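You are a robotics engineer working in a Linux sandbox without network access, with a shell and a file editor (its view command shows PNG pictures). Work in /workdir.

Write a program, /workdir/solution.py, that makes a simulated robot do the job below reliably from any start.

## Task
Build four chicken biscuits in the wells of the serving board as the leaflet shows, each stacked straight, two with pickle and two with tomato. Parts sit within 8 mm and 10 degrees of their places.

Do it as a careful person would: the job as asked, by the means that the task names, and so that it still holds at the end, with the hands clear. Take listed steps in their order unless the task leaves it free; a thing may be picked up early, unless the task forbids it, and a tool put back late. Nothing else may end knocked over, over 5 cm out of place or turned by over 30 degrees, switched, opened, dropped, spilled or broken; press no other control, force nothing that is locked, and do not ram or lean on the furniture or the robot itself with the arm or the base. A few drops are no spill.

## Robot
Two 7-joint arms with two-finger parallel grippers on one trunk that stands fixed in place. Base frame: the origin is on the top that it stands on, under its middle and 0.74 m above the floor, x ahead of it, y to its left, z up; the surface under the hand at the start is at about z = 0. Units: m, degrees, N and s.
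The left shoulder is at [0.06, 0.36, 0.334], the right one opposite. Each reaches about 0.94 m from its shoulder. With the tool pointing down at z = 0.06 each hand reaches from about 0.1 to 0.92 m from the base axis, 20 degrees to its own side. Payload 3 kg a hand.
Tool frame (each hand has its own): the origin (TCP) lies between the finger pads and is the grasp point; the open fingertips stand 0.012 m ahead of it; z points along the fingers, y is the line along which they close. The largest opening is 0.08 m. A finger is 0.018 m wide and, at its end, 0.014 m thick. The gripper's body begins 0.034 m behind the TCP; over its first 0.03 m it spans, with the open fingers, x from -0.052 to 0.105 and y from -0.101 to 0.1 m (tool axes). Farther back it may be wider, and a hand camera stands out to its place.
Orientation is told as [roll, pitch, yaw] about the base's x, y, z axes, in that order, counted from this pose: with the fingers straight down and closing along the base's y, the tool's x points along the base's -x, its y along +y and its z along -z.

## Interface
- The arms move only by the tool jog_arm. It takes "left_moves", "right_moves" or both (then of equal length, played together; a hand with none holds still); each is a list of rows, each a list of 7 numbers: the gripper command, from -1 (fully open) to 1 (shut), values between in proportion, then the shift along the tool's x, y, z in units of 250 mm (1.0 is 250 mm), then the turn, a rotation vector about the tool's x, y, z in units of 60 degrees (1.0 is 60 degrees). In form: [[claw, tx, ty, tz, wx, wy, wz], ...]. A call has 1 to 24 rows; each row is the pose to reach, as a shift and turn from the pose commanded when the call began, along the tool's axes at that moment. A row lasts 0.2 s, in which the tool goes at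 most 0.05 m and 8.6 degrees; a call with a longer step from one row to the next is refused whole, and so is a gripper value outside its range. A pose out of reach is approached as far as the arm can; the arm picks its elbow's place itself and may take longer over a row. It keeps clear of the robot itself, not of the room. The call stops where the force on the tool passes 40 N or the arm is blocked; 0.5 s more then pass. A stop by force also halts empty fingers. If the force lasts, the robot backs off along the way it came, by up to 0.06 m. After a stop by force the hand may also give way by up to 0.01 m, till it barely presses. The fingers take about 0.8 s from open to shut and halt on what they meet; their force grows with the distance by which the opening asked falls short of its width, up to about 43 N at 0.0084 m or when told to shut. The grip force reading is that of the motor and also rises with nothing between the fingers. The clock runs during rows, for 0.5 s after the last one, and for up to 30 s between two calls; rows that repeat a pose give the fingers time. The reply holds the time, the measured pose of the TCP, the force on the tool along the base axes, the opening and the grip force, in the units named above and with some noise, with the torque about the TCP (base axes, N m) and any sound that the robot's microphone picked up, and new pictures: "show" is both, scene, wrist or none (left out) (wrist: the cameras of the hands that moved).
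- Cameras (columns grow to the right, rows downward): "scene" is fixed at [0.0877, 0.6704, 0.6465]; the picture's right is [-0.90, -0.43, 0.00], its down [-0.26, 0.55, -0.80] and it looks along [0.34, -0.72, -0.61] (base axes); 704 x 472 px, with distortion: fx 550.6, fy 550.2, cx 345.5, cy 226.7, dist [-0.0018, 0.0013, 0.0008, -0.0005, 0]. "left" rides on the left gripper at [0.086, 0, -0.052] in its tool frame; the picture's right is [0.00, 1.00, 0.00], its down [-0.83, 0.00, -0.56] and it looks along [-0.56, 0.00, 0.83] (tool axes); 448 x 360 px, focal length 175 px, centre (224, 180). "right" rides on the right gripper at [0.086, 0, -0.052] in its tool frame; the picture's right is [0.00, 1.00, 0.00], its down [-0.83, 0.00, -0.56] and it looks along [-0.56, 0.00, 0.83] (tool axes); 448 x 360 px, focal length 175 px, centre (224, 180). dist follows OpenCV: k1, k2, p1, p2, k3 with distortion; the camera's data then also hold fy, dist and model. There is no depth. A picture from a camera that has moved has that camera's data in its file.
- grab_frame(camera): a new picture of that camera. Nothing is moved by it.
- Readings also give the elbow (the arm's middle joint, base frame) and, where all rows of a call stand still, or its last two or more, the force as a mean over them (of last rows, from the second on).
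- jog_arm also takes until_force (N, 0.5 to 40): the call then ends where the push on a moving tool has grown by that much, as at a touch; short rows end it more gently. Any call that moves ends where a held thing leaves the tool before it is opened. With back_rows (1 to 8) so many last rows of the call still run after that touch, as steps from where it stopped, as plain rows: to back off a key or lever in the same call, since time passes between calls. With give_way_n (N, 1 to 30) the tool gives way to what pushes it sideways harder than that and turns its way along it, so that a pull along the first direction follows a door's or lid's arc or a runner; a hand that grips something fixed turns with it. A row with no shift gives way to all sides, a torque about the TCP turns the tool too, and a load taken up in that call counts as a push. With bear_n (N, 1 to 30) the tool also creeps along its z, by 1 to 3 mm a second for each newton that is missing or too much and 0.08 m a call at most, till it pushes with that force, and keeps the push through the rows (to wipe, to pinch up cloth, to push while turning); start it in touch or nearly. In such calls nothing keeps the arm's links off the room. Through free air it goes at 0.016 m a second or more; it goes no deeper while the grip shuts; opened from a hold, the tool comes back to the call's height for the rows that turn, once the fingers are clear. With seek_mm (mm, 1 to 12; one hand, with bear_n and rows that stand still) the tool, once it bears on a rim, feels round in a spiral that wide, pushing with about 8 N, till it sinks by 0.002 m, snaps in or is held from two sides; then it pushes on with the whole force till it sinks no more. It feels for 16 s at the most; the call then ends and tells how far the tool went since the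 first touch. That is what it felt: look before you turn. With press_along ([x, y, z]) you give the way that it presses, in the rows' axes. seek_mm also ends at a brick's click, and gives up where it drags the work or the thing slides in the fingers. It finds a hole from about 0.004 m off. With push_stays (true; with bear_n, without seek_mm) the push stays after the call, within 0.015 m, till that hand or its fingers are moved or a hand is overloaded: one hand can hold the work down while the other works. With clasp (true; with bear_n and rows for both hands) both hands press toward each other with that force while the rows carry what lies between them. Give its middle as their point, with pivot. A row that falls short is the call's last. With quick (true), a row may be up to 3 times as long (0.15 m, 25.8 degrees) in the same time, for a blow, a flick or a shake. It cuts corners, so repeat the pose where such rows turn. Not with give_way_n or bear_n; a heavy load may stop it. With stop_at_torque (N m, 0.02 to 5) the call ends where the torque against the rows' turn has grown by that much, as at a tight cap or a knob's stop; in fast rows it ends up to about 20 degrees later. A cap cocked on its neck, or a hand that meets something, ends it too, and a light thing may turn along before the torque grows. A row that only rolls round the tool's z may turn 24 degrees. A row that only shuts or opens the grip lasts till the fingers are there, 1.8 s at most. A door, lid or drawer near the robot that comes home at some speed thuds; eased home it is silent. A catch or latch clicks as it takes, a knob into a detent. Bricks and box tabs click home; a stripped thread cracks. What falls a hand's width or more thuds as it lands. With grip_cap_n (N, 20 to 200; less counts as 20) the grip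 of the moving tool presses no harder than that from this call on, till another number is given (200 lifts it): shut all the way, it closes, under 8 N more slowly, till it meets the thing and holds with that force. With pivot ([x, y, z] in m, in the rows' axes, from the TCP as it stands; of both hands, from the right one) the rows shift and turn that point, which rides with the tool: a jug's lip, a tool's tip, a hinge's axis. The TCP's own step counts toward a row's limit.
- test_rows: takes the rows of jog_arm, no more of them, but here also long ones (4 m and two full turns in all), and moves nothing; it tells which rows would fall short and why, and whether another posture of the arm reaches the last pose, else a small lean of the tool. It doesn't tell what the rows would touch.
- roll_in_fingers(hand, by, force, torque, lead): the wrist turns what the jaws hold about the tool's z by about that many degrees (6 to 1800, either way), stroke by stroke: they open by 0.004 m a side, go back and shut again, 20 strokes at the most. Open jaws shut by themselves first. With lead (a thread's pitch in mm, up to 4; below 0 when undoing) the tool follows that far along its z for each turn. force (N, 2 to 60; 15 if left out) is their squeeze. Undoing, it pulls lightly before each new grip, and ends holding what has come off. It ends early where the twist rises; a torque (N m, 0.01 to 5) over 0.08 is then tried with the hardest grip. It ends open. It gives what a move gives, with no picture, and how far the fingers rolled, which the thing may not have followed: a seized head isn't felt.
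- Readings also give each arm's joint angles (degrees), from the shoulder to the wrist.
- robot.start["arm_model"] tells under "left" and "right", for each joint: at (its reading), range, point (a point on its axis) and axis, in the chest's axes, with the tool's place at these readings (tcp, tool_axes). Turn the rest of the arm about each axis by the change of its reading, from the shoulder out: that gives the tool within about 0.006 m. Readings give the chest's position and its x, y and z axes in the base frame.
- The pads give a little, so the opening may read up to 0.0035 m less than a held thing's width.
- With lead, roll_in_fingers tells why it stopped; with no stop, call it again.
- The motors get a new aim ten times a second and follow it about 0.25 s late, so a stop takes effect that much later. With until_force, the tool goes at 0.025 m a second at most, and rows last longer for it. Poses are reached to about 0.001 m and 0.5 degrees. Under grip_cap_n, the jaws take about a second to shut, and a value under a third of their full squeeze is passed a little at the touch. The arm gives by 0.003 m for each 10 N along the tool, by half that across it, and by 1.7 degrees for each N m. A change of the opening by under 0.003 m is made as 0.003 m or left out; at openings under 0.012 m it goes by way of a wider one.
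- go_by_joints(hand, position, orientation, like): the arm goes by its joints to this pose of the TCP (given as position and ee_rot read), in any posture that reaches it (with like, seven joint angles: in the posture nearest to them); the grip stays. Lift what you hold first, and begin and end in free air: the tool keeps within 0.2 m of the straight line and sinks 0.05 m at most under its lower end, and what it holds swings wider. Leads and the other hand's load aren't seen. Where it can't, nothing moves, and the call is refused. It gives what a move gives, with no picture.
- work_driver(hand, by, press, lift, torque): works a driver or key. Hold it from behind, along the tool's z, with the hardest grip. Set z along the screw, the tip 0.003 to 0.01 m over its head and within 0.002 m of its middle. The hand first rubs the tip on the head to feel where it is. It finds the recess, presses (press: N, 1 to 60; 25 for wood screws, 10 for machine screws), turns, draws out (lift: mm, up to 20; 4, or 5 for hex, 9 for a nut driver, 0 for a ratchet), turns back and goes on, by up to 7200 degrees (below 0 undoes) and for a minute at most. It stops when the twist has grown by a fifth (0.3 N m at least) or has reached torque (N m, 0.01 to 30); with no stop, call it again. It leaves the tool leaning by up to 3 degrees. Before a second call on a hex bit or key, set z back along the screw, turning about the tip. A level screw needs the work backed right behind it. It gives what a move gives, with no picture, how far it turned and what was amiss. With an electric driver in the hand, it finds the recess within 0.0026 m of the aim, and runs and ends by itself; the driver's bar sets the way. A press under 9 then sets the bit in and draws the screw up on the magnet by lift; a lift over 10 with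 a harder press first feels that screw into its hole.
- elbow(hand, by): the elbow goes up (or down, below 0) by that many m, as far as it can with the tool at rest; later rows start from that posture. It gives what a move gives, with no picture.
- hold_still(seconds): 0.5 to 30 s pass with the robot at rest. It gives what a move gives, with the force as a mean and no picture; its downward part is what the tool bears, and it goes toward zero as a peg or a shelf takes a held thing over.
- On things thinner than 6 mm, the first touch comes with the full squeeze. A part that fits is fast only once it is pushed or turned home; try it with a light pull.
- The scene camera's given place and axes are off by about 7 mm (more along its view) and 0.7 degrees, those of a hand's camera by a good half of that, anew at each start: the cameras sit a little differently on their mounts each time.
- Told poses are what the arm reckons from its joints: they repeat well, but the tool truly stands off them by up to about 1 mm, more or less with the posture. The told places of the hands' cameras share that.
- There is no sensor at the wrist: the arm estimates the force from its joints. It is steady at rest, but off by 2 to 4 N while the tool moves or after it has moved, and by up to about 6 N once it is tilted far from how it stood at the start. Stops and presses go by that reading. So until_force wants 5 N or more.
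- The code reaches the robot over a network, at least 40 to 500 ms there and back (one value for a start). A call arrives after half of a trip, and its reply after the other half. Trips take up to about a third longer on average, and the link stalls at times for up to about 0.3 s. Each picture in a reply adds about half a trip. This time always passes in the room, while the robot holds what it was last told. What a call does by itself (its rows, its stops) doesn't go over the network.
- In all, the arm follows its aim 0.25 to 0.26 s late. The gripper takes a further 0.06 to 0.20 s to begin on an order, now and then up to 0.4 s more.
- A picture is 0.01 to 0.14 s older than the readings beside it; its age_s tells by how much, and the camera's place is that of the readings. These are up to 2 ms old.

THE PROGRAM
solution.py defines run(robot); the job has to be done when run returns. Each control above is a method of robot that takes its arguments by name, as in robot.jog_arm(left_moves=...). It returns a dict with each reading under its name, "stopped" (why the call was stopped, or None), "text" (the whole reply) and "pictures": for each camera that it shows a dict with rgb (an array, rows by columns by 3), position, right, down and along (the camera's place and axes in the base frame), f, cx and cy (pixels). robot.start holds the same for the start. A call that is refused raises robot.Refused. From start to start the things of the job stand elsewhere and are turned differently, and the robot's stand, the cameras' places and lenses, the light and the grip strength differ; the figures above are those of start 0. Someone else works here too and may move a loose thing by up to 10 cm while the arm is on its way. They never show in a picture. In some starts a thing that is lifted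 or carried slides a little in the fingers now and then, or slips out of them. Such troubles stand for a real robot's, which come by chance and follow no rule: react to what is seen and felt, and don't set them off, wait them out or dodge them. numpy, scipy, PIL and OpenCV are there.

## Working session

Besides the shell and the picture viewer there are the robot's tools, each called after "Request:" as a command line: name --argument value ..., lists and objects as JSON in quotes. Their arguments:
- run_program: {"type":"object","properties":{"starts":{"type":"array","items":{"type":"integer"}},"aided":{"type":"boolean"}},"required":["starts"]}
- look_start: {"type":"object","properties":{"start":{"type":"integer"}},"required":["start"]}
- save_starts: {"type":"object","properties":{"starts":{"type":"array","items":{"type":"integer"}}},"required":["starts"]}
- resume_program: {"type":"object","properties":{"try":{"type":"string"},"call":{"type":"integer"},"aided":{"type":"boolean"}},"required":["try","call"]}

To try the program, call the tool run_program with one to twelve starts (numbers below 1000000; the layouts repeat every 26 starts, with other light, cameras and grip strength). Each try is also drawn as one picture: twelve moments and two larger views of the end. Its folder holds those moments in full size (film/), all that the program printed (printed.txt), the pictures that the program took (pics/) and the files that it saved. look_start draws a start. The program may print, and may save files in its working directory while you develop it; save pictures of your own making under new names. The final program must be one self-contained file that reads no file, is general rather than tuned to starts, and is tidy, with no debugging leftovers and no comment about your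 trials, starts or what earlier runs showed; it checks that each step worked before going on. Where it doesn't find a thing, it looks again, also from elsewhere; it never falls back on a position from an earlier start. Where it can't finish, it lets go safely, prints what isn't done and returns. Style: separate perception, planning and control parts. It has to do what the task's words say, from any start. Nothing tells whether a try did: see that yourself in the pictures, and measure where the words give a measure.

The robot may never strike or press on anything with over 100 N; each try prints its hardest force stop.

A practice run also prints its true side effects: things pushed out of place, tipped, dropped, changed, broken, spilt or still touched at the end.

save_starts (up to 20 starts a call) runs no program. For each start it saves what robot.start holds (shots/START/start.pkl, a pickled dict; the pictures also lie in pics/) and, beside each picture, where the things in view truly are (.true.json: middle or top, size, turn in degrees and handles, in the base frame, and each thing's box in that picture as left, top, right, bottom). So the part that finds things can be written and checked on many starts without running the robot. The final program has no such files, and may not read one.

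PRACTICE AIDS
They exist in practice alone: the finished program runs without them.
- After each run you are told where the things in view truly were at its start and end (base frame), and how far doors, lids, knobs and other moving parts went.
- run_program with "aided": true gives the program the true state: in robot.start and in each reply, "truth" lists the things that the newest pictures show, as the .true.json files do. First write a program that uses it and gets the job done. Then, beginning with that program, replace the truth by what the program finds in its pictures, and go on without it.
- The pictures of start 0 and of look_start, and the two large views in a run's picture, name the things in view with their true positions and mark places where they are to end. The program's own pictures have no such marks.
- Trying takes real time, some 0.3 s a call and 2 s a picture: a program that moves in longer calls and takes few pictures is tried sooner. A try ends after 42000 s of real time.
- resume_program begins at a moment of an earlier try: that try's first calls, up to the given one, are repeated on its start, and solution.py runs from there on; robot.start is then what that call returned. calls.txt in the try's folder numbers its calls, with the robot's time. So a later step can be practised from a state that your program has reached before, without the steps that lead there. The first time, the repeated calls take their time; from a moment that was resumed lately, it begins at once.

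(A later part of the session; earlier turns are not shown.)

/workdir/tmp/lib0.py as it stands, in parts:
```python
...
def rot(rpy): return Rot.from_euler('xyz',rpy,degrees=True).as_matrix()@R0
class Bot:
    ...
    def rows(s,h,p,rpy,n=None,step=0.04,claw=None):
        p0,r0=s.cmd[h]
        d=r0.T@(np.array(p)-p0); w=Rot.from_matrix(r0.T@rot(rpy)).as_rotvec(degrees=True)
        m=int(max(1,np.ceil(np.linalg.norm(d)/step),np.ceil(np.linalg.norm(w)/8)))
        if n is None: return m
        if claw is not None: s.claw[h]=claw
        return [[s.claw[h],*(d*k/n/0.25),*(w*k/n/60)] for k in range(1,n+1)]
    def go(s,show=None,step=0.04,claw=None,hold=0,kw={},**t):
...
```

Request:
run_program --starts '[0,6,8]' --aided true

```text
start 0: the program ran to its end; ended at 318 s after 253 calls; force stops 0; side effects: none; picture: runs/014_start0/film.png
truly, at the start (base frame, m): serving board middle [0.322, -0.05, 0.009], turned -82.0 degrees; biscuit base middle [0.202, 0.161, 0.012], turned -95.0 degrees; fried chicken round middle [0.232, -0.25, 0.013], turned -58.0 degrees; pickle slice middle [0.234, -0.35, 0.008], turned -27.0 degrees; biscuit crown middle [0.211, 0.261, 0.015], turned -2.0 degrees; biscuit base middle [0.272, 0.155, 0.012], turned -28.0 degrees; fried chicken round middle [0.302, -0.248, 0.013], turned 9.0 degrees; tomato slice middle [0.304, -0.348, 0.008], turned 40.0 degrees; biscuit crown middle [0.281, 0.254, 0.015], turned 65.0 degrees; biscuit base middle [0.341, 0.148, 0.012], turned 39.0 degrees; fried chicken round middle [0.372, -0.246, 0.013], turned 76.0 degrees; tomato slice middle [0.374, -0.346, 0.008], turned 107.0 degrees; biscuit crown middle [0.35, 0.248, 0.015], turned 132.0 degrees; biscuit base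 middle [0.411, 0.142, 0.012], turned 106.0 degrees; fried chicken round middle [0.442, -0.245, 0.013], turned 143.0 degrees; pickle slice middle [0.444, -0.345, 0.008], turned 174.0 degrees
truly, at the end (base frame, m): serving board middle [0.322, -0.05, 0.009], turned -82.0 degrees; biscuit base middle [0.202, 0.161, 0.012], turned -95.0 degrees; fried chicken round middle [0.232, -0.25, 0.013], turned -58.0 degrees; pickle slice middle [0.234, -0.35, 0.008], turned -27.0 degrees; biscuit crown middle [0.211, 0.261, 0.015], turned -2.0 degrees; biscuit base middle [0.272, 0.155, 0.012], turned -28.0 degrees; fried chicken round middle [0.302, -0.248, 0.013], turned 9.0 degrees; tomato slice middle [0.304, -0.348, 0.008], turned 40.0 degrees; biscuit crown middle [0.281, 0.254, 0.015], turned 65.0 degrees; biscuit base middle [0.341, 0.148, 0.012], turned 39.0 degrees; fried chicken round middle [0.372, -0.246, 0.013], turned 76.0 degrees; tomato slice middle [0.374, -0.347, 0.008], turned 107.0 degrees; biscuit crown middle [0.35, 0.248, 0.015], turned 132.0 degrees; biscuit base middle [0.411, 0.142, 0.012], turned 106.0 degrees; fried chicken round middle [0.442, -0.245, 0.013], turned 143.0 degrees; pickle slice middle [0.444, -0.345, 0.008], turned 174.0 degrees

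start 6: the program ran to its end; ended at 285 s after 253 calls; force stops 0; side effects: none; picture: runs/014_start6/film.png
truly, at the start (base frame, m): serving board middle [0.359, 0.001, 0.009], turned -88.0 degrees; biscuit base middle [0.2, 0.24, 0.012], turned -91.0 degrees; biscuit crown middle [0.202, 0.34, 0.015], turned 2.0 degrees; biscuit base middle [0.27, 0.239, 0.012], turned -24.0 degrees; fried chicken round middle [0.3, -0.185, 0.013], turned 10.0 degrees; tomato slice middle [0.304, -0.285, 0.008], turned 41.0 degrees; biscuit crown middle [0.272, 0.339, 0.015], turned 69.0 degrees; biscuit base middle [0.34, 0.237, 0.012], turned 43.0 degrees; fried chicken round middle [0.37, -0.183, 0.013], turned 77.0 degrees; tomato slice middle [0.374, -0.283, 0.008], turned 108.0 degrees; biscuit crown middle [0.342, 0.337, 0.015], turned 136.0 degrees; biscuit base middle [0.41, 0.236, 0.012], turned 110.0 degrees; fried chicken round middle [0.44, -0.181, 0.013], turned 144.0 degrees; pickle slice middle [0.444, -0.281, 0.008], turned 175.0 degrees; biscuit crown middle [0.411, 0.336, 0.015], turned -157.0 degrees; corn cob middle [0.417, -0.414, 0.038], turned 110.0 degrees
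truly, at the end (base frame, m): serving board middle [0.359, 0.001, 0.009], turned -88.0 degrees; biscuit base middle [0.2, 0.24, 0.012], turned -91.0 degrees; fried chicken round middle [0.23, -0.188, 0.013], turned -57.0 degrees; pickle slice middle [0.234, -0.288, 0.008], turned -26.0 degrees; biscuit crown middle [0.202, 0.34, 0.015], turned 2.0 degrees; biscuit base middle [0.27, 0.239, 0.012], turned -24.0 degrees; fried chicken round middle [0.3, -0.185, 0.013], turned 10.0 degrees; tomato slice middle [0.304, -0.285, 0.008], turned 41.0 degrees; biscuit crown middle [0.272, 0.339, 0.015], turned 69.0 degrees; biscuit base middle [0.34, 0.237, 0.012], turned 43.0 degrees; fried chicken round middle [0.37, -0.183, 0.013], turned 77.0 degrees; tomato slice middle [0.373, -0.283, 0.008], turned 108.0 degrees; biscuit crown middle [0.342, 0.337, 0.015], turned 136.0 degrees; biscuit base middle [0.41, 0.236, 0.012], turned 110.0 degrees; fried chicken round middle [0.44, -0.181, 0.013], turned 144.0 degrees; pickle slice middle [0.443, -0.281, 0.008], turned 174.0 degrees

start 8: the program ran to its end; ended at 290 s after 253 calls; force stops 0; side effects: none; picture: runs/014_start8/film.png
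truly, at the start (base frame, m): serving board middle [0.312, 0.069, 0.009], turned -92.0 degrees; biscuit base middle [0.211, 0.259, 0.012], turned -81.0 degrees; fried chicken round middle [0.24, -0.142, 0.013], turned -54.0 degrees; pickle slice middle [0.248, -0.242, 0.008], turned -23.0 degrees; biscuit crown middle [0.195, 0.358, 0.015], turned 12.0 degrees; biscuit base middle [0.28, 0.271, 0.012], turned -14.0 degrees; fried chicken round middle [0.31, -0.136, 0.013], turned 13.0 degrees; tomato slice middle [0.318, -0.236, 0.008], turned 44.0 degrees; biscuit crown middle [0.264, 0.37, 0.015], turned 79.0 degrees; biscuit base middle [0.349, 0.282, 0.012], turned 53.0 degrees; fried chicken round middle [0.379, -0.131, 0.013], turned 80.0 degrees; tomato slice middle [0.387, -0.23, 0.008], turned 111.0 degrees; biscuit crown middle [0.333, 0.381, 0.015], turned 146.0 degrees; biscuit base middle [0.418, 0.294, 0.012], turned 120.0 degrees; fried chicken round middle [0.449, -0.125, 0.013], turned 147.0 degrees; pickle slice middle [0.457, -0.225, 0.008], turned 178.0 degrees
truly, at the end (base frame, m): serving board middle [0.312, 0.069, 0.009], turned -92.0 degrees; biscuit base middle [0.211, 0.259, 0.012], turned -81.0 degrees; fried chicken round middle [0.24, -0.141, 0.013], turned -54.0 degrees; pickle slice middle [0.249, -0.241, 0.008], turned -23.0 degrees; biscuit crown middle [0.195, 0.358, 0.015], turned 12.0 degrees; biscuit base middle [0.28, 0.271, 0.012], turned -14.0 degrees; fried chicken round middle [0.31, -0.135, 0.013], turned 13.0 degrees; tomato slice middle [0.318, -0.235, 0.008], turned 44.0 degrees; biscuit crown middle [0.264, 0.37, 0.015], turned 79.0 degrees; biscuit base middle [0.349, 0.282, 0.012], turned 53.0 degrees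; fried chicken round middle [0.379, -0.13, 0.013], turned 80.0 degrees; tomato slice middle [0.386, -0.23, 0.008], turned 111.0 degrees; biscuit crown middle [0.333, 0.381, 0.015], turned 146.0 degrees; biscuit base middle [0.418, 0.294, 0.012], turned 120.0 degrees; fried chicken round middle [0.449, -0.124, 0.013], turned 147.0 degrees; pickle slice middle [0.457, -0.226, 0.008], turned 177.0 degrees
```

```bash
cd /workdir; for d in runs/014_*; do echo "== $d"; grep -h '^#' $d/out.txt | cut -c1-820; done
```

```text
== runs/014_start0
# tomato 1.0>-0.6/0.9/1.5 1.3>-0.6/0.6/1.4 1.3>-0.6/0.8/1.5 0.7>-0.6/1.3/0.9 1.0>-0.6/1.2/1.4 1.3>-0.6/1.0/1.5 1.3>-0.6/0.2/1.4 0.7>-0.6/1.3/1.5 1.0>-0.6/1.1/1.4 1.3>-0.6/1.2/1.5 1.3>-0.6/0.3/1.5 0.7>-0.6/1.4/1.4 1.0>-0.6/0.6/1.5 1.3>-0.6/0.8/0.9 1.3>-0.6/1.0/1.5 0.7>-0.6/0.8/1.5 1.0>-0.6/1.5/1.4 1.3>-0.6/0.8/1.5 1.3>-0.6/0.4/1.4 0.7>-0.6/1.0/1.5 1.0>-0.6/1.3/1.4 1.3>-0.6/1.4/1.5 1.3>-0.6/0.6/1.5 0.7>-0.6/1.5/1.4 1.0>-0.6/1.6/1.5 1.3>-0.6/0.8/0.9 1.3>-0.6/0.7/1.4 0.7>-0.6/1.0/1.5 1.0>-0.6/1.5/1.4 1.3>-0.6/0.5/1.5 1.3>-0.6/0.3/1.5 0.7>-0.6/1.6/1.5 1.0>-0.6/1.4/1.5 1.3>-0.6/0.6/1.5 1.3>-0.6/1.4/1.5 0.7>-0.6/1.5/1.4 1.0>-0.6/1.0/1.5 1.3>-0.6/1.0/0.9 1.3>-0.6/0.4/1.4 0.7>-0.6/1.0/1.5
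# pickle 0.8>-0.6/0.5/1.5 1.1>-0.6/0.8/1.5 1.1>-0.6/0.5/1.5 0.2>-0.6/0.6/1.5 0.5>-0.6/0.6/1.4 0.8>-0.9/1.0/1.5 0.8>-0.6/1.0/1.4 0.8>-0.6/0.8/1.5 1.1>-0.9/0.1/1.5 1.1>-0.6/0.0/1.4 1.1>-0.6/0.5/1.5 0.5>-0.9/0.9/1.4 0.5>-0.6/0.4/1.5 0.8>-0.9/0.0/1.4 0.8>-0.6/0.3/1.4 0.8>-0.6/0.0/1.5 1.1>-0.9/0.5/1.4 1.1>-0.6/0.3/1.5 1.1>-0.6/0.3/1.4 1.4>-0.9/0.0/1.4 0.5>-0.9/0.2/1.5 0.5>-0.6/0.2/1.4 0.8>-0.9/0.4/1.5 0.8>-0.6/0.4/1.5 0.8>-0.6/0.1/1.4 1.1>-0.9/0.4/1.0 1.1>-0.6/0.2/0.9 1.1>-0.6/0.9/1.5 1.4>-0.9/0.4/0.9 0.5>-0.9/0.9/1.4 0.5>-0.6/1.0/1.5 0.5>-0.6/0.4/1.4 0.8>-0.6/0.7/1.5 0.8>-0.6/0.8/1.4 1.1>-0.9/0.5/1.4 1.1>-0.6/0.2/1.5 1.1>-0.6/0.2/1.4 1.4>-0.9/0.3/1.5 0.5>-0.9/0.6/1.5 0.5>-0.6/0.4/1.5
== runs/014_start6
# tomato 1.0>-0.4/1.1/1.3 1.3>-0.5/1.0/1.4 0.6>-0.4/1.5/1.4 1.0>-0.4/1.4/1.4 1.3>-0.5/0.6/1.4 0.6>-0.4/1.3/1.3 1.0>-0.4/1.1/1.3 1.3>-0.6/1.0/1.3 1.5>-0.7/0.2/1.3 0.8>-0.6/1.1/1.3 1.0>-0.4/1.1/1.4 1.3>-0.5/1.3/1.4 0.6>-0.4/1.7/1.4 1.0>-0.4/1.0/1.4 1.3>-0.5/0.6/1.4 0.6>-0.4/1.9/1.4 1.0>-0.4/0.4/1.4 1.3>-0.5/1.1/1.4 0.6>-0.4/1.0/1.3 1.0>-0.4/1.1/1.4 1.3>-0.5/0.8/1.3 0.6>-0.4/1.7/0.8 1.0>-0.4/1.1/0.8 1.3>-0.5/0.6/0.8 0.4>-0.2/1.4/1.1S 1.0>-0.4/0.9/1.4 1.3>-0.6/0.3/1.3 1.5>-0.5/0.8/0.8 0.8>-0.4/1.3/0.8 1.0>-0.4/0.6/1.3 1.3>-0.5/0.9/1.3 0.8>-0.6/1.5/1.3 1.0>-0.4/0.9/1.4 1.3>-0.5/0.9/1.4 0.6>-0.4/1.8/1.4 1.0>-0.4/1.3/1.4 1.3>-0.6/1.1/1.3 1.5>-0.7/0.4/1.3 0.8>-0.6/1.4/0.8 1.0>-0.4/0.9/1.3
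# pickle 0.4>-0.6/0.7/1.4 0.6>-0.6/1.0/1.4 0.8>-0.6/1.1/1.3 1.0>-0.6/1.1/1.3 1.2>-0.6/0.5/0.8 0.4>-0.6/0.9/1.3 0.6>-0.6/0.6/1.3 0.8>-0.6/0.2/1.3 1.0>-0.6/1.1/1.4 1.2>-0.6/0.1/1.4 0.4>-0.6/0.7/1.1S 0.4>-0.4/0.5/1.1S 0.8>-0.7/1.0/1.3 0.9>-0.7/0.4/1.4 1.0>-0.4/0.5/1.4 0.3>-0.7/0.1/1.0S 0.4>-0.4/0.7/1.0S 0.8>-0.7/0.7/1.3 0.9>-0.7/0.4/1.4 1.0>-0.4/0.8/1.4 1.3>-0.6/0.0/1.4 0.4>-0.4/0.5/1.1S 0.8>-0.7/0.6/1.4 0.9>-0.7/0.2/1.4 1.0>-0.6/1.0/1.4 1.2>-0.6/0.4/1.3 0.4>-0.6/0.9/1.2S 0.6>-0.6/0.6/1.2S 0.8>-0.6/0.8/1.4 1.0>-0.6/0.4/1.4 1.2>-0.6/0.6/0.8 0.4>-0.6/0.9/1.0S 0.6>-0.6/1.1/1.3 0.8>-0.6/0.6/1.3 1.0>-0.8/0.1/1.4 1.0>-0.4/0.4/1.4 1.3>-0.6/1.4/1.4 0.4>-0.4/0.6/1.1S 0.6>-0.6/0.4/1.3 0.8>-0.6/0.1/1.3
== runs/014_start8
# tomato 1.0>-0.4/0.9/1.4 1.4>-0.4/1.1/0.9 0.8>-0.5/1.1/1.3 1.1>-0.4/1.0/1.5 0.6>-0.3/1.4/1.2S 1.1>-0.4/0.9/1.4 1.5>-0.5/1.0/1.3 0.8>-0.3/1.4/1.3 1.3>-0.6/0.8/1.3 0.6>-0.3/1.3/1.4 1.1>-0.4/1.2/1.4 1.5>-0.5/0.8/1.4 0.8>-0.3/1.1/1.3 1.3>-0.6/1.1/1.3 0.6>-0.3/1.1/1.2S 1.1>-0.4/0.8/1.4 1.5>-0.5/1.5/1.3 0.8>-0.3/1.3/1.4 1.3>-0.6/0.8/1.4 0.6>-0.3/1.5/1.3 1.1>-0.4/0.6/1.3 1.5>-0.5/0.9/1.3 0.8>-0.3/1.1/1.3 1.3>-0.6/0.5/1.4 0.6>-0.3/1.5/1.4 1.1>-0.4/1.1/1.4 1.5>-0.5/0.4/1.3 0.8>-0.3/1.5/1.4 1.3>-0.6/0.7/1.3 0.6>-0.3/1.1/1.4 1.1>-0.4/0.8/1.4 1.5>-0.4/0.9/0.9 0.8>-0.3/0.9/1.3 1.3>-0.6/1.3/1.4 0.6>-0.3/1.1/1.4 1.1>-0.4/1.3/1.3 1.5>-0.4/1.6/0.8 0.8>-0.3/1.4/1.3 1.3>-0.6/0.8/1.4 0.6>-0.3/0.7/1.3
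# pickle 1.2>-0.7/0.0/1.4 0.3>-0.5/0.6/1.4 0.6>-0.5/0.6/1.3 0.9>-0.7/0.6/1.3 1.2>-0.7/0.5/1.4 1.3>-0.5/0.2/1.3 0.5>-0.7/1.0/1.3 0.6>-0.4/0.4/1.4 1.0>-0.6/0.0/1.3 1.2>-0.6/0.7/1.3 0.4>-0.6/0.4/1.2S 0.6>-0.5/0.9/1.4 0.9>-0.5/0.1/1.4 1.2>-0.6/0.5/1.3 0.3>-0.5/1.3/1.3S 0.6>-0.5/0.1/1.3 0.9>-0.5/0.1/1.4 1.2>-0.6/0.3/1.3 0.4>-0.6/1.1/1.2S 0.6>-0.4/0.4/1.4 1.0>-0.6/0.2/1.3 1.2>-0.6/0.5/1.4 0.4>-0.6/1.0/1.3S 0.6>-0.4/0.6/1.3 1.0>-0.6/0.4/1.3 1.2>-0.6/0.4/1.4 0.4>-0.4/1.0/1.1S 0.8>-0.6/0.3/1.4 1.0>-0.5/0.9/1.3 1.3>-0.5/0.1/1.4 0.5>-0.5/1.1/1.2S 0.8>-0.4/0.8/0.9 1.2>-0.7/0.6/1.3 1.3>-0.5/0.2/1.3 0.5>-0.5/0.5/1.3 0.8>-0.6/0.3/1.3 1.2>-0.7/1.0/1.3 0.3>-0.5/0.4/1.1S 0.6>-0.4/0.8/1.2S 1.0>-0.5/0.9/1.3
```

```bash
cd /workdir; python3 - <<'EOF'
import pickle,numpy as np,json,glob
np.set_printoptions(precision=4,suppress=True,linewidth=200)
s=pickle.load(open('shots/0/start.pkl','rb'))
print(s.keys())
m=s['arm_model']
for h in m:
    print(h, m[h] if not isinstance(m[h],dict) else '')
    if isinstance(m[h],dict):
        for k,v in m[h].items():
            if isinstance(v,list) and isinstance(v[0],dict):
                for j in v: print('  ',j)
            else: print(' ',k,v)
for i in range(0,26,3):
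    s=pickle.load(open(f'shots/{i}/start.pkl','rb')); print(i,s['chest position'],s['chest axes'][0],s['left_joint angles'],s['right_joint angles'])
EOF
cat runs/006_start0/printed.txt | grep -i "body\|reach" | cut -c1-400 | head -3
```

```text
dict_keys(['stopped', 'text', 'time_s', 'left_position', 'left_ee_rot', 'left_contact_force', 'left_wrist_torque', 'left_grip_width', 'left_gripper_force', 'left_joint angles', 'left_elbow', 'right_position', 'right_ee_rot', 'right_contact_force', 'right_wrist_torque', 'right_grip_width', 'right_gripper_force', 'right_joint angles', 'right_elbow', 'chest position', 'chest axes', 'pictures', 'arm_model'])
left 
  at [21.61, 5.0, 3.83, 109.97, -0.34, 65.05, 25.58]
  range [[-164.0, 164.0], [-99.0, 99.0], [-164.0, 164.0], [6.0, 174.0], [-164.0, 164.0], [-33.0, 179.0], [-209.0, 119.0]]
  point [[0.06, 0.36, 0.0], [0.06, 0.36, 0.0], [0.0856, 0.3498, 0.3148], [0.1598, 0.3145, 0.3076], [0.5055, 0.1497, 0.2204], [0.5055, 0.1497, 0.2204], [0.5848, 0.1117, 0.1134]]
  axis [[0.0, 0.0, -1.0], [0.3683, 0.9297, 0.0], [-0.0811, 0.0321, -0.9962], [0.4293, 0.9032, -0.0058], [-0.8177, 0.3914, 0.422], [0.4316, 0.9021, -0.0004], [0.0004, 0.0003, 1.0]]
  slides [False, False, False, False, False, False, False]
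  tcp [0.5848, 0.1116, 0.0134]
  tool_axes [[-1.0, -0.0002, 0.0004], [-0.0002, 1.0, -0.0003], [-0.0004, -0.0003, -1.0]]
right 
  at [-0.61, -22.75, 1.51, 148.77, 0.72, 54.14, 0.46]
  range [[-164.0, 164.0], [-99.0, 99.0], [-164.0, 164.0], [6.0, 174.0], [-164.0, 164.0], [-33.0, 179.0], [-209.0, 119.0]]
  point [[0.06, -0.36, 0.0], [0.06, -0.36, 0.0], [-0.0622, -0.3587, 0.2915], [0.0139, -0.3573, 0.3233], [0.373, -0.354, 0.1642], [0.373, -0.354, 0.1642], [0.4606, -0.3535, 0.0569]]
  axis [[0.0, 0.0, 1.0], [0.0106, 0.9999, 0.0], [-0.3866, 0.0041, 0.9222], [-0.0137, 0.9999, -0.0102], [0.8087, 0.0051, -0.5882], [-0.0063, 1.0, 0.0], [-0.0029, 0.0, -1.0]]
  slides [False, False, False, False, False, False, False]
  tcp [0.4604, -0.3535, -0.0431]
  tool_axes [[-1.0, 0.0017, 0.0029], [0.0017, 1.0, 0.0], [-0.0029, 0.0, -1.0]]
0 [-0.0, -0.0, 0.3341] [1.0, 0.0004, 0.0] [21.6, 5.0, 3.8, 110.0, -0.3, 65.1, 25.6] [-0.6, -22.7, 1.5, 148.8, 0.7, 54.1, 0.5]
3 [0.0, -0.0002, 0.3341] [1.0, 0.0004, 0.0] [16.3, 8.2, 5.1, 111.1, -0.8, 60.8, 21.7] [3.0, -23.5, 3.2, 157.4, 1.7, 46.0, 4.8]
6 [0.0, -0.0, 0.334] [1.0, 0.0, 0.0] [9.7, 8.9, 4.3, 107.3, -0.6, 63.9, 14.2] [3.3, -11.5, 9.7, 143.1, 2.6, 48.4, 11.2]
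9 [0.0001, -0.0002, 0.3339] [1.0, 0.0004, 0.0] [13.8, 15.6, 7.6, 110.2, -2.5, 54.3, 22.6] [2.0, -12.2, 0.5, 137.3, 0.0, 54.9, 2.5]
12 [0.0002, -0.0, 0.334] [1.0, 0.0, 0.0] [6.2, -7.7, 5.3, 134.6, 0.9, 53.1, 10.9] [7.3, 8.3, 6.3, 119.7, -1.2, 52.0, 14.3]
15 [0.0, 0.0, 0.3341] [1.0, 0.0, 0.0] [5.0, 0.9, 4.9, 118.3, -0.1, 60.7, 10.0] [10.7, 4.3, 4.6, 127.7, -0.5, 48.1, 15.6]
18 [-0.0001, -0.0, 0.3339] [1.0, 0.0004, 0.0] [4.0, -0.4, 6.0, 117.2, 0.1, 63.3, 10.0] [48.3, 3.2, -25.7, 129.5, 1.9, 47.6, 21.4]
21 [0.0, 0.0, 0.334] [1.0, 0.0004, 0.0] [1.4, -22.4, 15.9, 141.4, 6.9, 60.3, 12.8] [20.9, -10.6, 5.8, 144.4, 1.5, 46.0, 25.5]
24 [-0.0001, -0.0001, 0.3341] [1.0, 0.0, 0.0] [5.8, 9.7, 4.6, 111.8, -0.9, 58.6, 10.7] [11.8, 3.9, 4.6, 120.7, -0.4, 55.4, 16.7]
```

View /workdir/runs/014_start8/film.png

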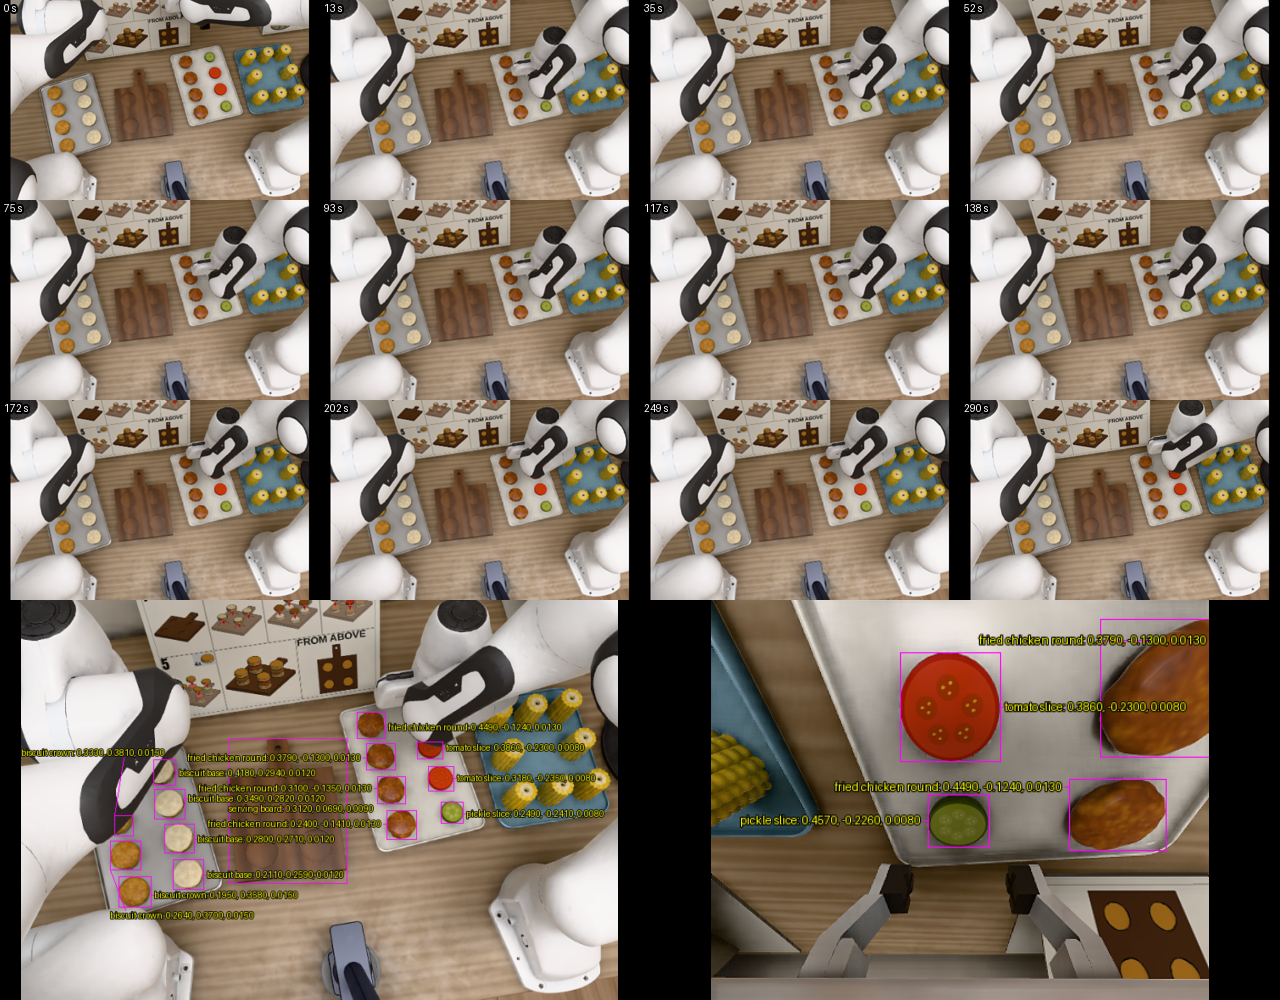

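```bash
cd /workdir; cat > tmp/layouts.py <<'EOF'
import json,glob,numpy as np
def layout(i):
    T={}
    for f in glob.glob(f'/workdir/shots/{i}/pics/*.true.json'):
        for t in json.load(open(f))['things']:
            T[(t['name'],round(t['centre'][0],2),round(t['centre'][1],2))]=t
    P={}
    for t in T.values(): P.setdefault(t['name'],[]).append(t)
    return P
if __name__=='__main__':
  for i in range(26):
    P=layout(i); out=[]
    for n,s in (('biscuit base',1),('biscuit crown',1),('fried chicken round',-1),('pickle slice',-1),('tomato slice',-1)):
        c=np.array([t['centre'][:2] for t in P.get(n,[])]).reshape(-1,2)
        ro=np.hypot(c[:,0]-.06,c[:,1]-.36*s); rx=np.hypot(c[:,0]-.06,c[:,1]+.36*s)
        out.append(n.split()[-2 if 'slice' in n else 1][:3]+' '+' '.join('%d/%d'%(100*a+.5,100*b+.5) for a,b in sorted(zip(ro,rx)) if a<.30)+'(%d)'%len(c))
    b=P['serving board'][0]
    print(i,b['centre'][:2],b['yaw'],' | '.join(out))
EOF
python3 tmp/layouts.py
```

```text
0 [0.322, -0.05] -82.0 bas 24/54 29/56(4) | cro 18/64 25/65(3) | chi 20/63 27/65(4) | pic 17/73(2) | tom 24/75(2)
1 [0.325, 0.038] -87.0 bas 21/63 27/66(4) | cro 17/73 24/75(3) | chi 26/53(4) | pic 18/63(2) | tom 24/65(2)
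2 [0.302, -0.042] -97.0 bas 25/53 29/55(4) | cro 16/62 22/64 28/67(3) | chi 21/63 27/65(4) | pic 17/72(2) | tom 24/74(2)
3 [0.361, -0.048] -96.0 bas 20/59 26/59(4) | cro 17/69 24/69(3) | chi 22/63 29/66(4) | pic 19/73(2) | tom 26/75(2)
4 [0.322, 0.045] -91.0 bas 16/67 23/69 29/71(4) | cro 15/77 22/79 29/81(3) | chi 28/53(4) | pic 22/62(2) | tom 28/65(2)
5 [0.282, 0.069] -92.0 bas 14/67 21/68 28/70(4) | cro 14/77 21/78 28/80(3) | chi 25/50 28/52(4) | pic 16/60(2) | tom 20/61 26/64(2)
6 [0.359, 0.001] -88.0 bas 18/62 24/63(4) | cro 14/71 21/73 28/75(4) | chi 30/60(3) | pic (1) | tom 26/69(2)
7 [0.319, -0.03] -92.0 bas 26/54(4) | cro 19/63 26/65(3) | chi 20/62 26/63(4) | pic 17/72(2) | tom 24/73(2)
8 [0.312, 0.069] -92.0 bas 18/64 24/67 30/70(4) | cro 14/73 20/76 27/79(3) | chi 28/53(4) | pic 22/63(2) | tom 29/65(2)
9 [0.355, -0.033] 91.0 bas 25/55 29/59(4) | cro 16/64 22/67 28/71(3) | chi 21/60 27/63(4) | pic 16/70(2) | tom 23/72 29/75(2)
10 [0.352, 0.05] -88.0 bas 16/64 22/65 29/66(4) | cro 14/74 21/75 28/76(3) | chi 27/52(4) | pic 20/62(2) | tom 26/64(2)
11 [0.331, 0.057] -89.0 bas 13/68 20/69 27/70(4) | cro 14/78 21/79 27/80(3) | chi 27/52(4) | pic 20/61(2) | tom 25/63(2)
12 [0.33, 0.057] -85.0 bas 13/66 20/67 27/69(4) | cro 13/76 20/77 27/78(3) | chi 25/50 28/52(4) | pic 16/60(2) | tom 21/61 27/64(2)
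13 [0.352, 0.063] -85.0 bas 17/63 23/64 29/67(4) | cro 13/73 20/74 27/76(3) | chi 28/52(4) | pic 21/62(2) | tom 26/64(2)
14 [0.316, -0.037] -89.0 bas 28/59(3) | cro 24/69(3) | chi 21/62 27/64(4) | pic 17/72(2) | tom 24/73(2)
15 [0.299, 0.04] -86.0 bas 20/61 26/64(4) | cro 15/71 22/73 29/76(3) | chi 27/54(4) | pic 20/63(2) | tom 26/65(2)
16 [0.268, 0.045] -90.0 bas 15/66 22/66 29/67(4) | cro 16/76 22/76 29/77(3) | chi 29/51(4) | pic 21/61(2) | tom 27/63(2)
17 [0.213, 0.062] -88.0 bas 19/67 26/69(4) | cro 18/77 25/79(3) | chi 26/53(4) | pic 20/63(2) | tom 27/65(2)
18 [0.345, 0.063] -90.0 bas 17/66 23/68 30/71(4) | cro 15/76 22/78 29/80(3) | chi 28/51(4) | pic 20/61(2) | tom 25/63(2)
19 [0.27, 0.014] -87.0 bas 18/65 24/65(4) | cro 17/75 24/75(3) | chi 22/58 28/60(4) | pic 17/68(2) | tom 24/69(2)
20 [0.34, 0.01] -90.0 bas 19/60 25/61(4) | cro 16/70 23/71 30/73(3) | chi 25/56(4) | pic 19/66(2) | tom 26/68(2)
21 [0.307, 0.057] -91.0 bas 15/66 22/67 29/68(4) | cro 16/76 23/77 29/77(3) | chi 27/53(4) | pic 20/62(2) | tom 26/65(2)
22 [0.366, -0.033] -92.0 bas 24/53 28/56(4) | cro 16/62 21/65 27/68(3) | chi 18/62 24/63(4) | pic 15/72(2) | tom 21/73 28/74(2)
23 [0.34, -0.04] -90.0 bas 27/55 30/59(4) | cro 18/63 22/67 27/72(3) | chi 21/60 26/63(4) | pic 16/70(2) | tom 22/72 29/75(2)
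24 [0.362, 0.041] -88.0 bas 14/66 21/67 28/68(4) | cro 14/76 21/77 28/78(3) | chi 24/51 27/53(4) | pic 15/60(2) | tom 19/62 25/64(2)
25 [0.316, 0.06] -85.0 bas 19/66 25/70(4) | cro 16/75 23/78 30/82(3) | chi 25/52 29/55(4) | pic 17/62(2) | tom 22/64 29/67(2)
```

```bash
cd /workdir; cat > tmp/body.py <<'EOF'
def run(robot):
    import time
    b=Bot(robot)
    b.go(left=([0.40,0.28,0.25],[0,0,0]),right=([0.38,-0.25,0.28],[0,0,0]))
    res={}
    def test(h,poses):
        p0,r0=b.cmd[h]; rows=[]
        for p,rpy in poses:
            d=r0.T@(np.array(p)-p0); w=Rot.from_matrix(r0.T@rot(rpy)).as_rotvec(degrees=True)
            rows.append([-1.,*map(float,d/0.25),*map(float,w/60)])
        t=time.time()
        try: s=robot.test_rows(**{h+'_moves':rows})['text']
        except robot.Refused as e: s='REF '+str(e)
        return s
    for r in (0.13,0.16,0.19,0.22,0.25,0.28):
        for yaw in (0,60,90,120,179,-60,-90,-120,-179):
            res['own',r,yaw]=test('left',[([0.40,0.33,0.15],[0,0,yaw/2]),([0.38,0.36,0.12],[0,0,yaw]),([0.06+r,0.36,0.10],[0,0,yaw]),([0.06+r,0.36,0.02],[0,0,yaw])])
    pickle.dump(res,open('res.pkl','wb'))
    b.go(left=([0.40,0.36,0.35],[0,0,0]))
    b.go(left=([0.30,0.62,0.35],[0,0,45]))
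    b.go(left=([0.06,0.72,0.35],[0,0,90]),show='both')
    for x,y in ((0.19,0.30),(0.19,0.39),(0.26,0.39),(0.33,0.40)):
        for yaw in (0,45,90,135,179,-45,-90,-135):
            res['other',x,y,yaw]=test('right',[([0.36,0,0.15],[0,0,yaw/2]),([0.36,0.1,0.12],[0,0,yaw]),([x,y,0.10],[0,0,yaw]),([x,y,0.02],[0,0,yaw])])
    pickle.dump(res,open('res.pkl','wb'))
EOF
cat tmp/lib0.py tmp/body.py > solution.py
```

```text
(no output)
```

Request:
run_program --starts '[12]'

```text
start 12: the program ran to its end; ended at 16 s after 90 calls; force stops 0; side effects: none; picture: runs/015_start12/film.png
truly, at the start (base frame, m): serving board middle [0.33, 0.057, 0.009], turned -85.0 degrees; biscuit base middle [0.174, 0.295, 0.012], turned -97.0 degrees; fried chicken round middle [0.157, -0.132, 0.013], turned -59.0 degrees; pickle slice middle [0.158, -0.232, 0.008], turned -28.0 degrees; biscuit crown middle [0.186, 0.394, 0.015], turned -4.0 degrees; biscuit base middle [0.244, 0.286, 0.012], turned -30.0 degrees; fried chicken round middle [0.227, -0.131, 0.013], turned 8.0 degrees; tomato slice middle [0.228, -0.231, 0.008], turned 39.0 degrees; biscuit crown middle [0.256, 0.385, 0.015], turned 63.0 degrees; biscuit base middle [0.313, 0.278, 0.012], turned 37.0 degrees; fried chicken round middle [0.297, -0.131, 0.013], turned 75.0 degrees; tomato slice middle [0.298, -0.231, 0.008], turned 106.0 degrees; biscuit crown middle [0.325, 0.377, 0.015], turned 130.0 degrees; biscuit base middle [0.383, 0.269, 0.012], turned 104.0 degrees; fried chicken round middle [0.367, -0.13, 0.013], turned 142.0 degrees; pickle slice middle [0.368, -0.23, 0.008], turned 173.0 degrees
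truly, at the end (base frame, m): serving board middle [0.33, 0.057, 0.009], turned -85.0 degrees; biscuit base middle [0.174, 0.295, 0.012], turned -97.0 degrees; fried chicken round middle [0.157, -0.132, 0.013], turned -59.0 degrees; pickle slice middle [0.158, -0.232, 0.008], turned -28.0 degrees; biscuit crown middle [0.186, 0.394, 0.015], turned -4.0 degrees; biscuit base middle [0.244, 0.286, 0.012], turned -30.0 degrees; fried chicken round middle [0.227, -0.131, 0.013], turned 8.0 degrees; tomato slice middle [0.228, -0.231, 0.008], turned 39.0 degrees; biscuit crown middle [0.256, 0.385, 0.015], turned 63.0 degrees; biscuit base middle [0.313, 0.278, 0.012], turned 37.0 degrees; fried chicken round middle [0.297, -0.131, 0.013], turned 75.0 degrees; tomato slice middle [0.298, -0.231, 0.008], turned 106.0 degrees; biscuit crown middle [0.325, 0.377, 0.015], turned 130.0 degrees; biscuit base middle [0.383, 0.269, 0.012], turned 104.0 degrees; fried chicken round middle [0.367, -0.13, 0.013], turned 142.0 degrees; pickle slice middle [0.368, -0.23, 0.008], turned 173.0 degrees
left [0.4  0.28 0.25] [0, 0, 0] -> [0.3997, 0.2799, 0.2492] [0.0, -0.1, 0.0] F [0.4, -0.1, -0.7] w 0.08 0.1 t 1.8 None
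right [ 0.38 -0.25  0.28] [0, 0, 0] -> [0.3796, -0.25, 0.2797] [0.0, -0.3, 0.0] F [0.9, -0.4, -0.6] w 0.08 0.1 t 1.8 None
left [0.4  0.36 0.35] [0, 0, 0] -> [0.4, 0.3607, 0.3505] [-0.1, 0.0, 0.0] F [0.4, 0.0, 0.0] w 0.08 0.0 t 8.3 None
left [0.3  0.62 0.35] [0, 0, 45] -> [0.2995, 0.6205, 0.3498] [-0.4, 0.1, 44.9] F [0.9, 1.7, 0.3] w 0.08 0.0 t 10.3 None
left [0.06 0.72 0.35] [0, 0, 90] -> [0.0595, 0.7195, 0.3503] [0.0, -0.2, 90.0] F [0.9, 0.3, 0.0] w 0.08 0.1 t 12.4 None
```

```bash
cd /workdir; cut -c1-200 runs/015_start12/printed.txt; python3 - <<'EOF'
import pickle,re
r=pickle.load(open('runs/015_start12/res.pkl','rb'))
for k in [('own',0.13,0),('own',0.19,90),('other',0.19,0.39,0)]: print(k,r[k])
EOF
```

```text
left [0.4  0.28 0.25] [0, 0, 0] -> [0.3997, 0.2799, 0.2492] [0.0, -0.1, 0.0] F [0.4, -0.1, -0.7] w 0.08 0.1 t 1.8 None
right [ 0.38 -0.25  0.28] [0, 0, 0] -> [0.3796, -0.25, 0.2797] [0.0, -0.3, 0.0] F [0.9, -0.4, -0.6] w 0.08 0.1 t 1.8 None
left [0.4  0.36 0.35] [0, 0, 0] -> [0.4, 0.3607, 0.3505] [-0.1, 0.0, 0.0] F [0.4, 0.0, 0.0] w 0.08 0.0 t 8.3 None
left [0.3  0.62 0.35] [0, 0, 45] -> [0.2995, 0.6205, 0.3498] [-0.4, 0.1, 44.9] F [0.9, 1.7, 0.3] w 0.08 0.0 t 10.3 None
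left [0.06 0.72 0.35] [0, 0, 90] -> [0.0595, 0.7195, 0.3503] [0.0, -0.2, 90.0] F [0.9, 0.3, 0.0] w 0.08 0.1 t 12.4 None
('own', 0.13, 0) left hand would fall short: row 3, 4 (row 3: joint 4 at its end (1 is at the shoulder); short by 0.132 m and 0.0 degrees; no clear posture reaches the last pose from here)
('own', 0.19, 90) left hand would fall short: row 3, 4 (row 3: joint 4 at its end (1 is at the shoulder); short by 0.071 m and 0.0 degrees; no clear posture reaches the last pose from here; it does with the tool turned by [0.0, 15.0, 0.0] degrees about the base axes)
('other', 0.19, 0.39, 0) right hand would fall short: row 3, 4 (row 3: the arm would meet the other arm; short by 0.12 m and 0.0 degrees; no clear posture reaches the last pose from here)
```

```bash
cd /workdir; cat > tmp/showres.py <<'EOF'
import pickle,re,sys
r=pickle.load(open(sys.argv[1],'rb'))
def short(s):
    if 'every row' in s: return 'OK'
    if s.startswith('REF'): return 'REF'
    m=re.search(r'\(row (\d+): (.*?); short by ([\d.]+)',s)
    why=m.group(2).replace('the arm would meet ','').replace(' at its end (1 is at the shoulder)','').replace('joint ','j').replace("the robot's ",'').replace('the other arm','other')[:14]
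    o='r%s:%s:%d'%(m.group(1),why,1000*float(m.group(3)))
    if 'no clear posture' in s:
        m=re.search(r'turned by \[(.*?)\]',s); o+=' lean'+m.group(1).replace('.0','').replace(' ','') if m else ' X'
    else: o+=' POST'
    return o
rows={}
for k,v in r.items(): rows.setdefault(k[:-1],[]).append('%s=%s'%(k[-1],short(v)))
for k,v in rows.items(): print(k,' | '.join(v))
print([v for v in r.values() if 'no clear' not in v and 'every' not in v][:2])
EOF
python3 tmp/showres.py runs/015_start12/res.pkl
```

```text
('own', 0.13) 0=r3:j4:132 X | 60=r3:body:134 X | 90=r3:body:134 X | 120=r3:body:134 X | 179=r2:j7:5 lean1,30,0 | -60=r3:body:151 X | -90=r3:body:151 X | -120=r3:body:151 X | -179=r3:body:151 lean-1,30,0
('own', 0.16) 0=r3:body:102 X | 60=r3:body:102 lean-8,29,0 | 90=r3:body:102 X | 120=r3:body:102 lean8,29,0 | 179=r2:j7:5 POST | -60=r3:body:103 lean8,29,0 | -90=r3:body:103 X | -120=r3:body:121 lean-8,29,0 | -179=r3:body:121 POST
('own', 0.19) 0=r3:j4:71 lean0,15,0 | 60=r3:j4:71 POST | 90=r3:j4:71 lean0,15,0 | 120=r3:j4:71 lean-8,13,0 | 179=r2:j7:5 POST | -60=r3:j4:71 lean-8,13,0 | -90=r3:j4:71 lean0,15,0 | -120=r3:j4:71 POST | -179=r3:body:90 POST
('own', 0.22) 0=r3:j4:41 POST | 60=r3:j4:41 POST | 90=r3:j4:41 POST | 120=r3:j4:41 POST | 179=r2:j7:5 POST | -60=r3:j4:41 POST | -90=r3:j4:41 POST | -120=r3:j4:41 POST | -179=r3:body:61 POST
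('own', 0.25) 0=r3:j4:9 POST | 60=r3:j4:9 POST | 90=r3:j4:9 POST | 120=r3:j4:9 POST | 179=r2:j7:5 POST | -60=r3:j4:9 POST | -90=r3:j4:9 POST | -120=r3:j4:9 POST | -179=r3:body:32 POST
('own', 0.28) 0=OK | 60=OK | 90=OK | 120=OK | 179=r2:j7:5 POST | -60=OK | -90=OK | -120=r4:j4:46 POST | -179=r4:body:65 POST
('other', 0.19, 0.3) 0=r3:other:51 X | 45=r3:body:66 X | 90=r3:other:51 X | 135=r3:other:51 lean0,30,0 | 179=r3:other:51 lean1,30,0 | -45=r3:other:78 X | -90=r3:body:173 X | -135=r2:body:42 X
('other', 0.19, 0.39) 0=r3:other:120 X | 45=r3:other:120 X | 90=r3:body:119 X | 135=r3:other:108 X | 179=r3:other:108 X | -45=r3:other:159 X | -90=r3:body:246 X | -135=r2:body:42 X
('other', 0.26, 0.39) 0=r3:other:75 lean21,21,0 | 45=r3:other:77 POST | 90=r3:other:77 lean21,21,0 | 135=r3:other:77 POST | 179=r3:other:77 POST | -45=r3:other:132 lean15,0,0 | -90=r3:body:221 POST | -135=r2:body:42 POST
('other', 0.33, 0.4) 0=r4:other:60 lean30,0,0 | 45=r4:other:60 lean30,0,0 | 90=r4:other:60 lean30,0,0 | 135=r4:other:60 lean21,-21,0 | 179=r4:other:60 lean30,-1,0 | -45=r3:other:43 lean30,0,0 | -90=r3:body:210 lean21,-21,0 | -135=r2:body:42 lean30,0,0
['left hand would fall short: row 2, 3, 4 (row 2: joint 7 at its end (1 is at the shoulder); short by 0.005 m and 9.0 degrees; another posture of the arm reaches the last pose)', "left hand would fall short: row 3, 4 (row 3: the arm would meet the robot's body; short by 0.121 m and 0.0 degrees; another posture of the arm reaches the last pose)"]
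```

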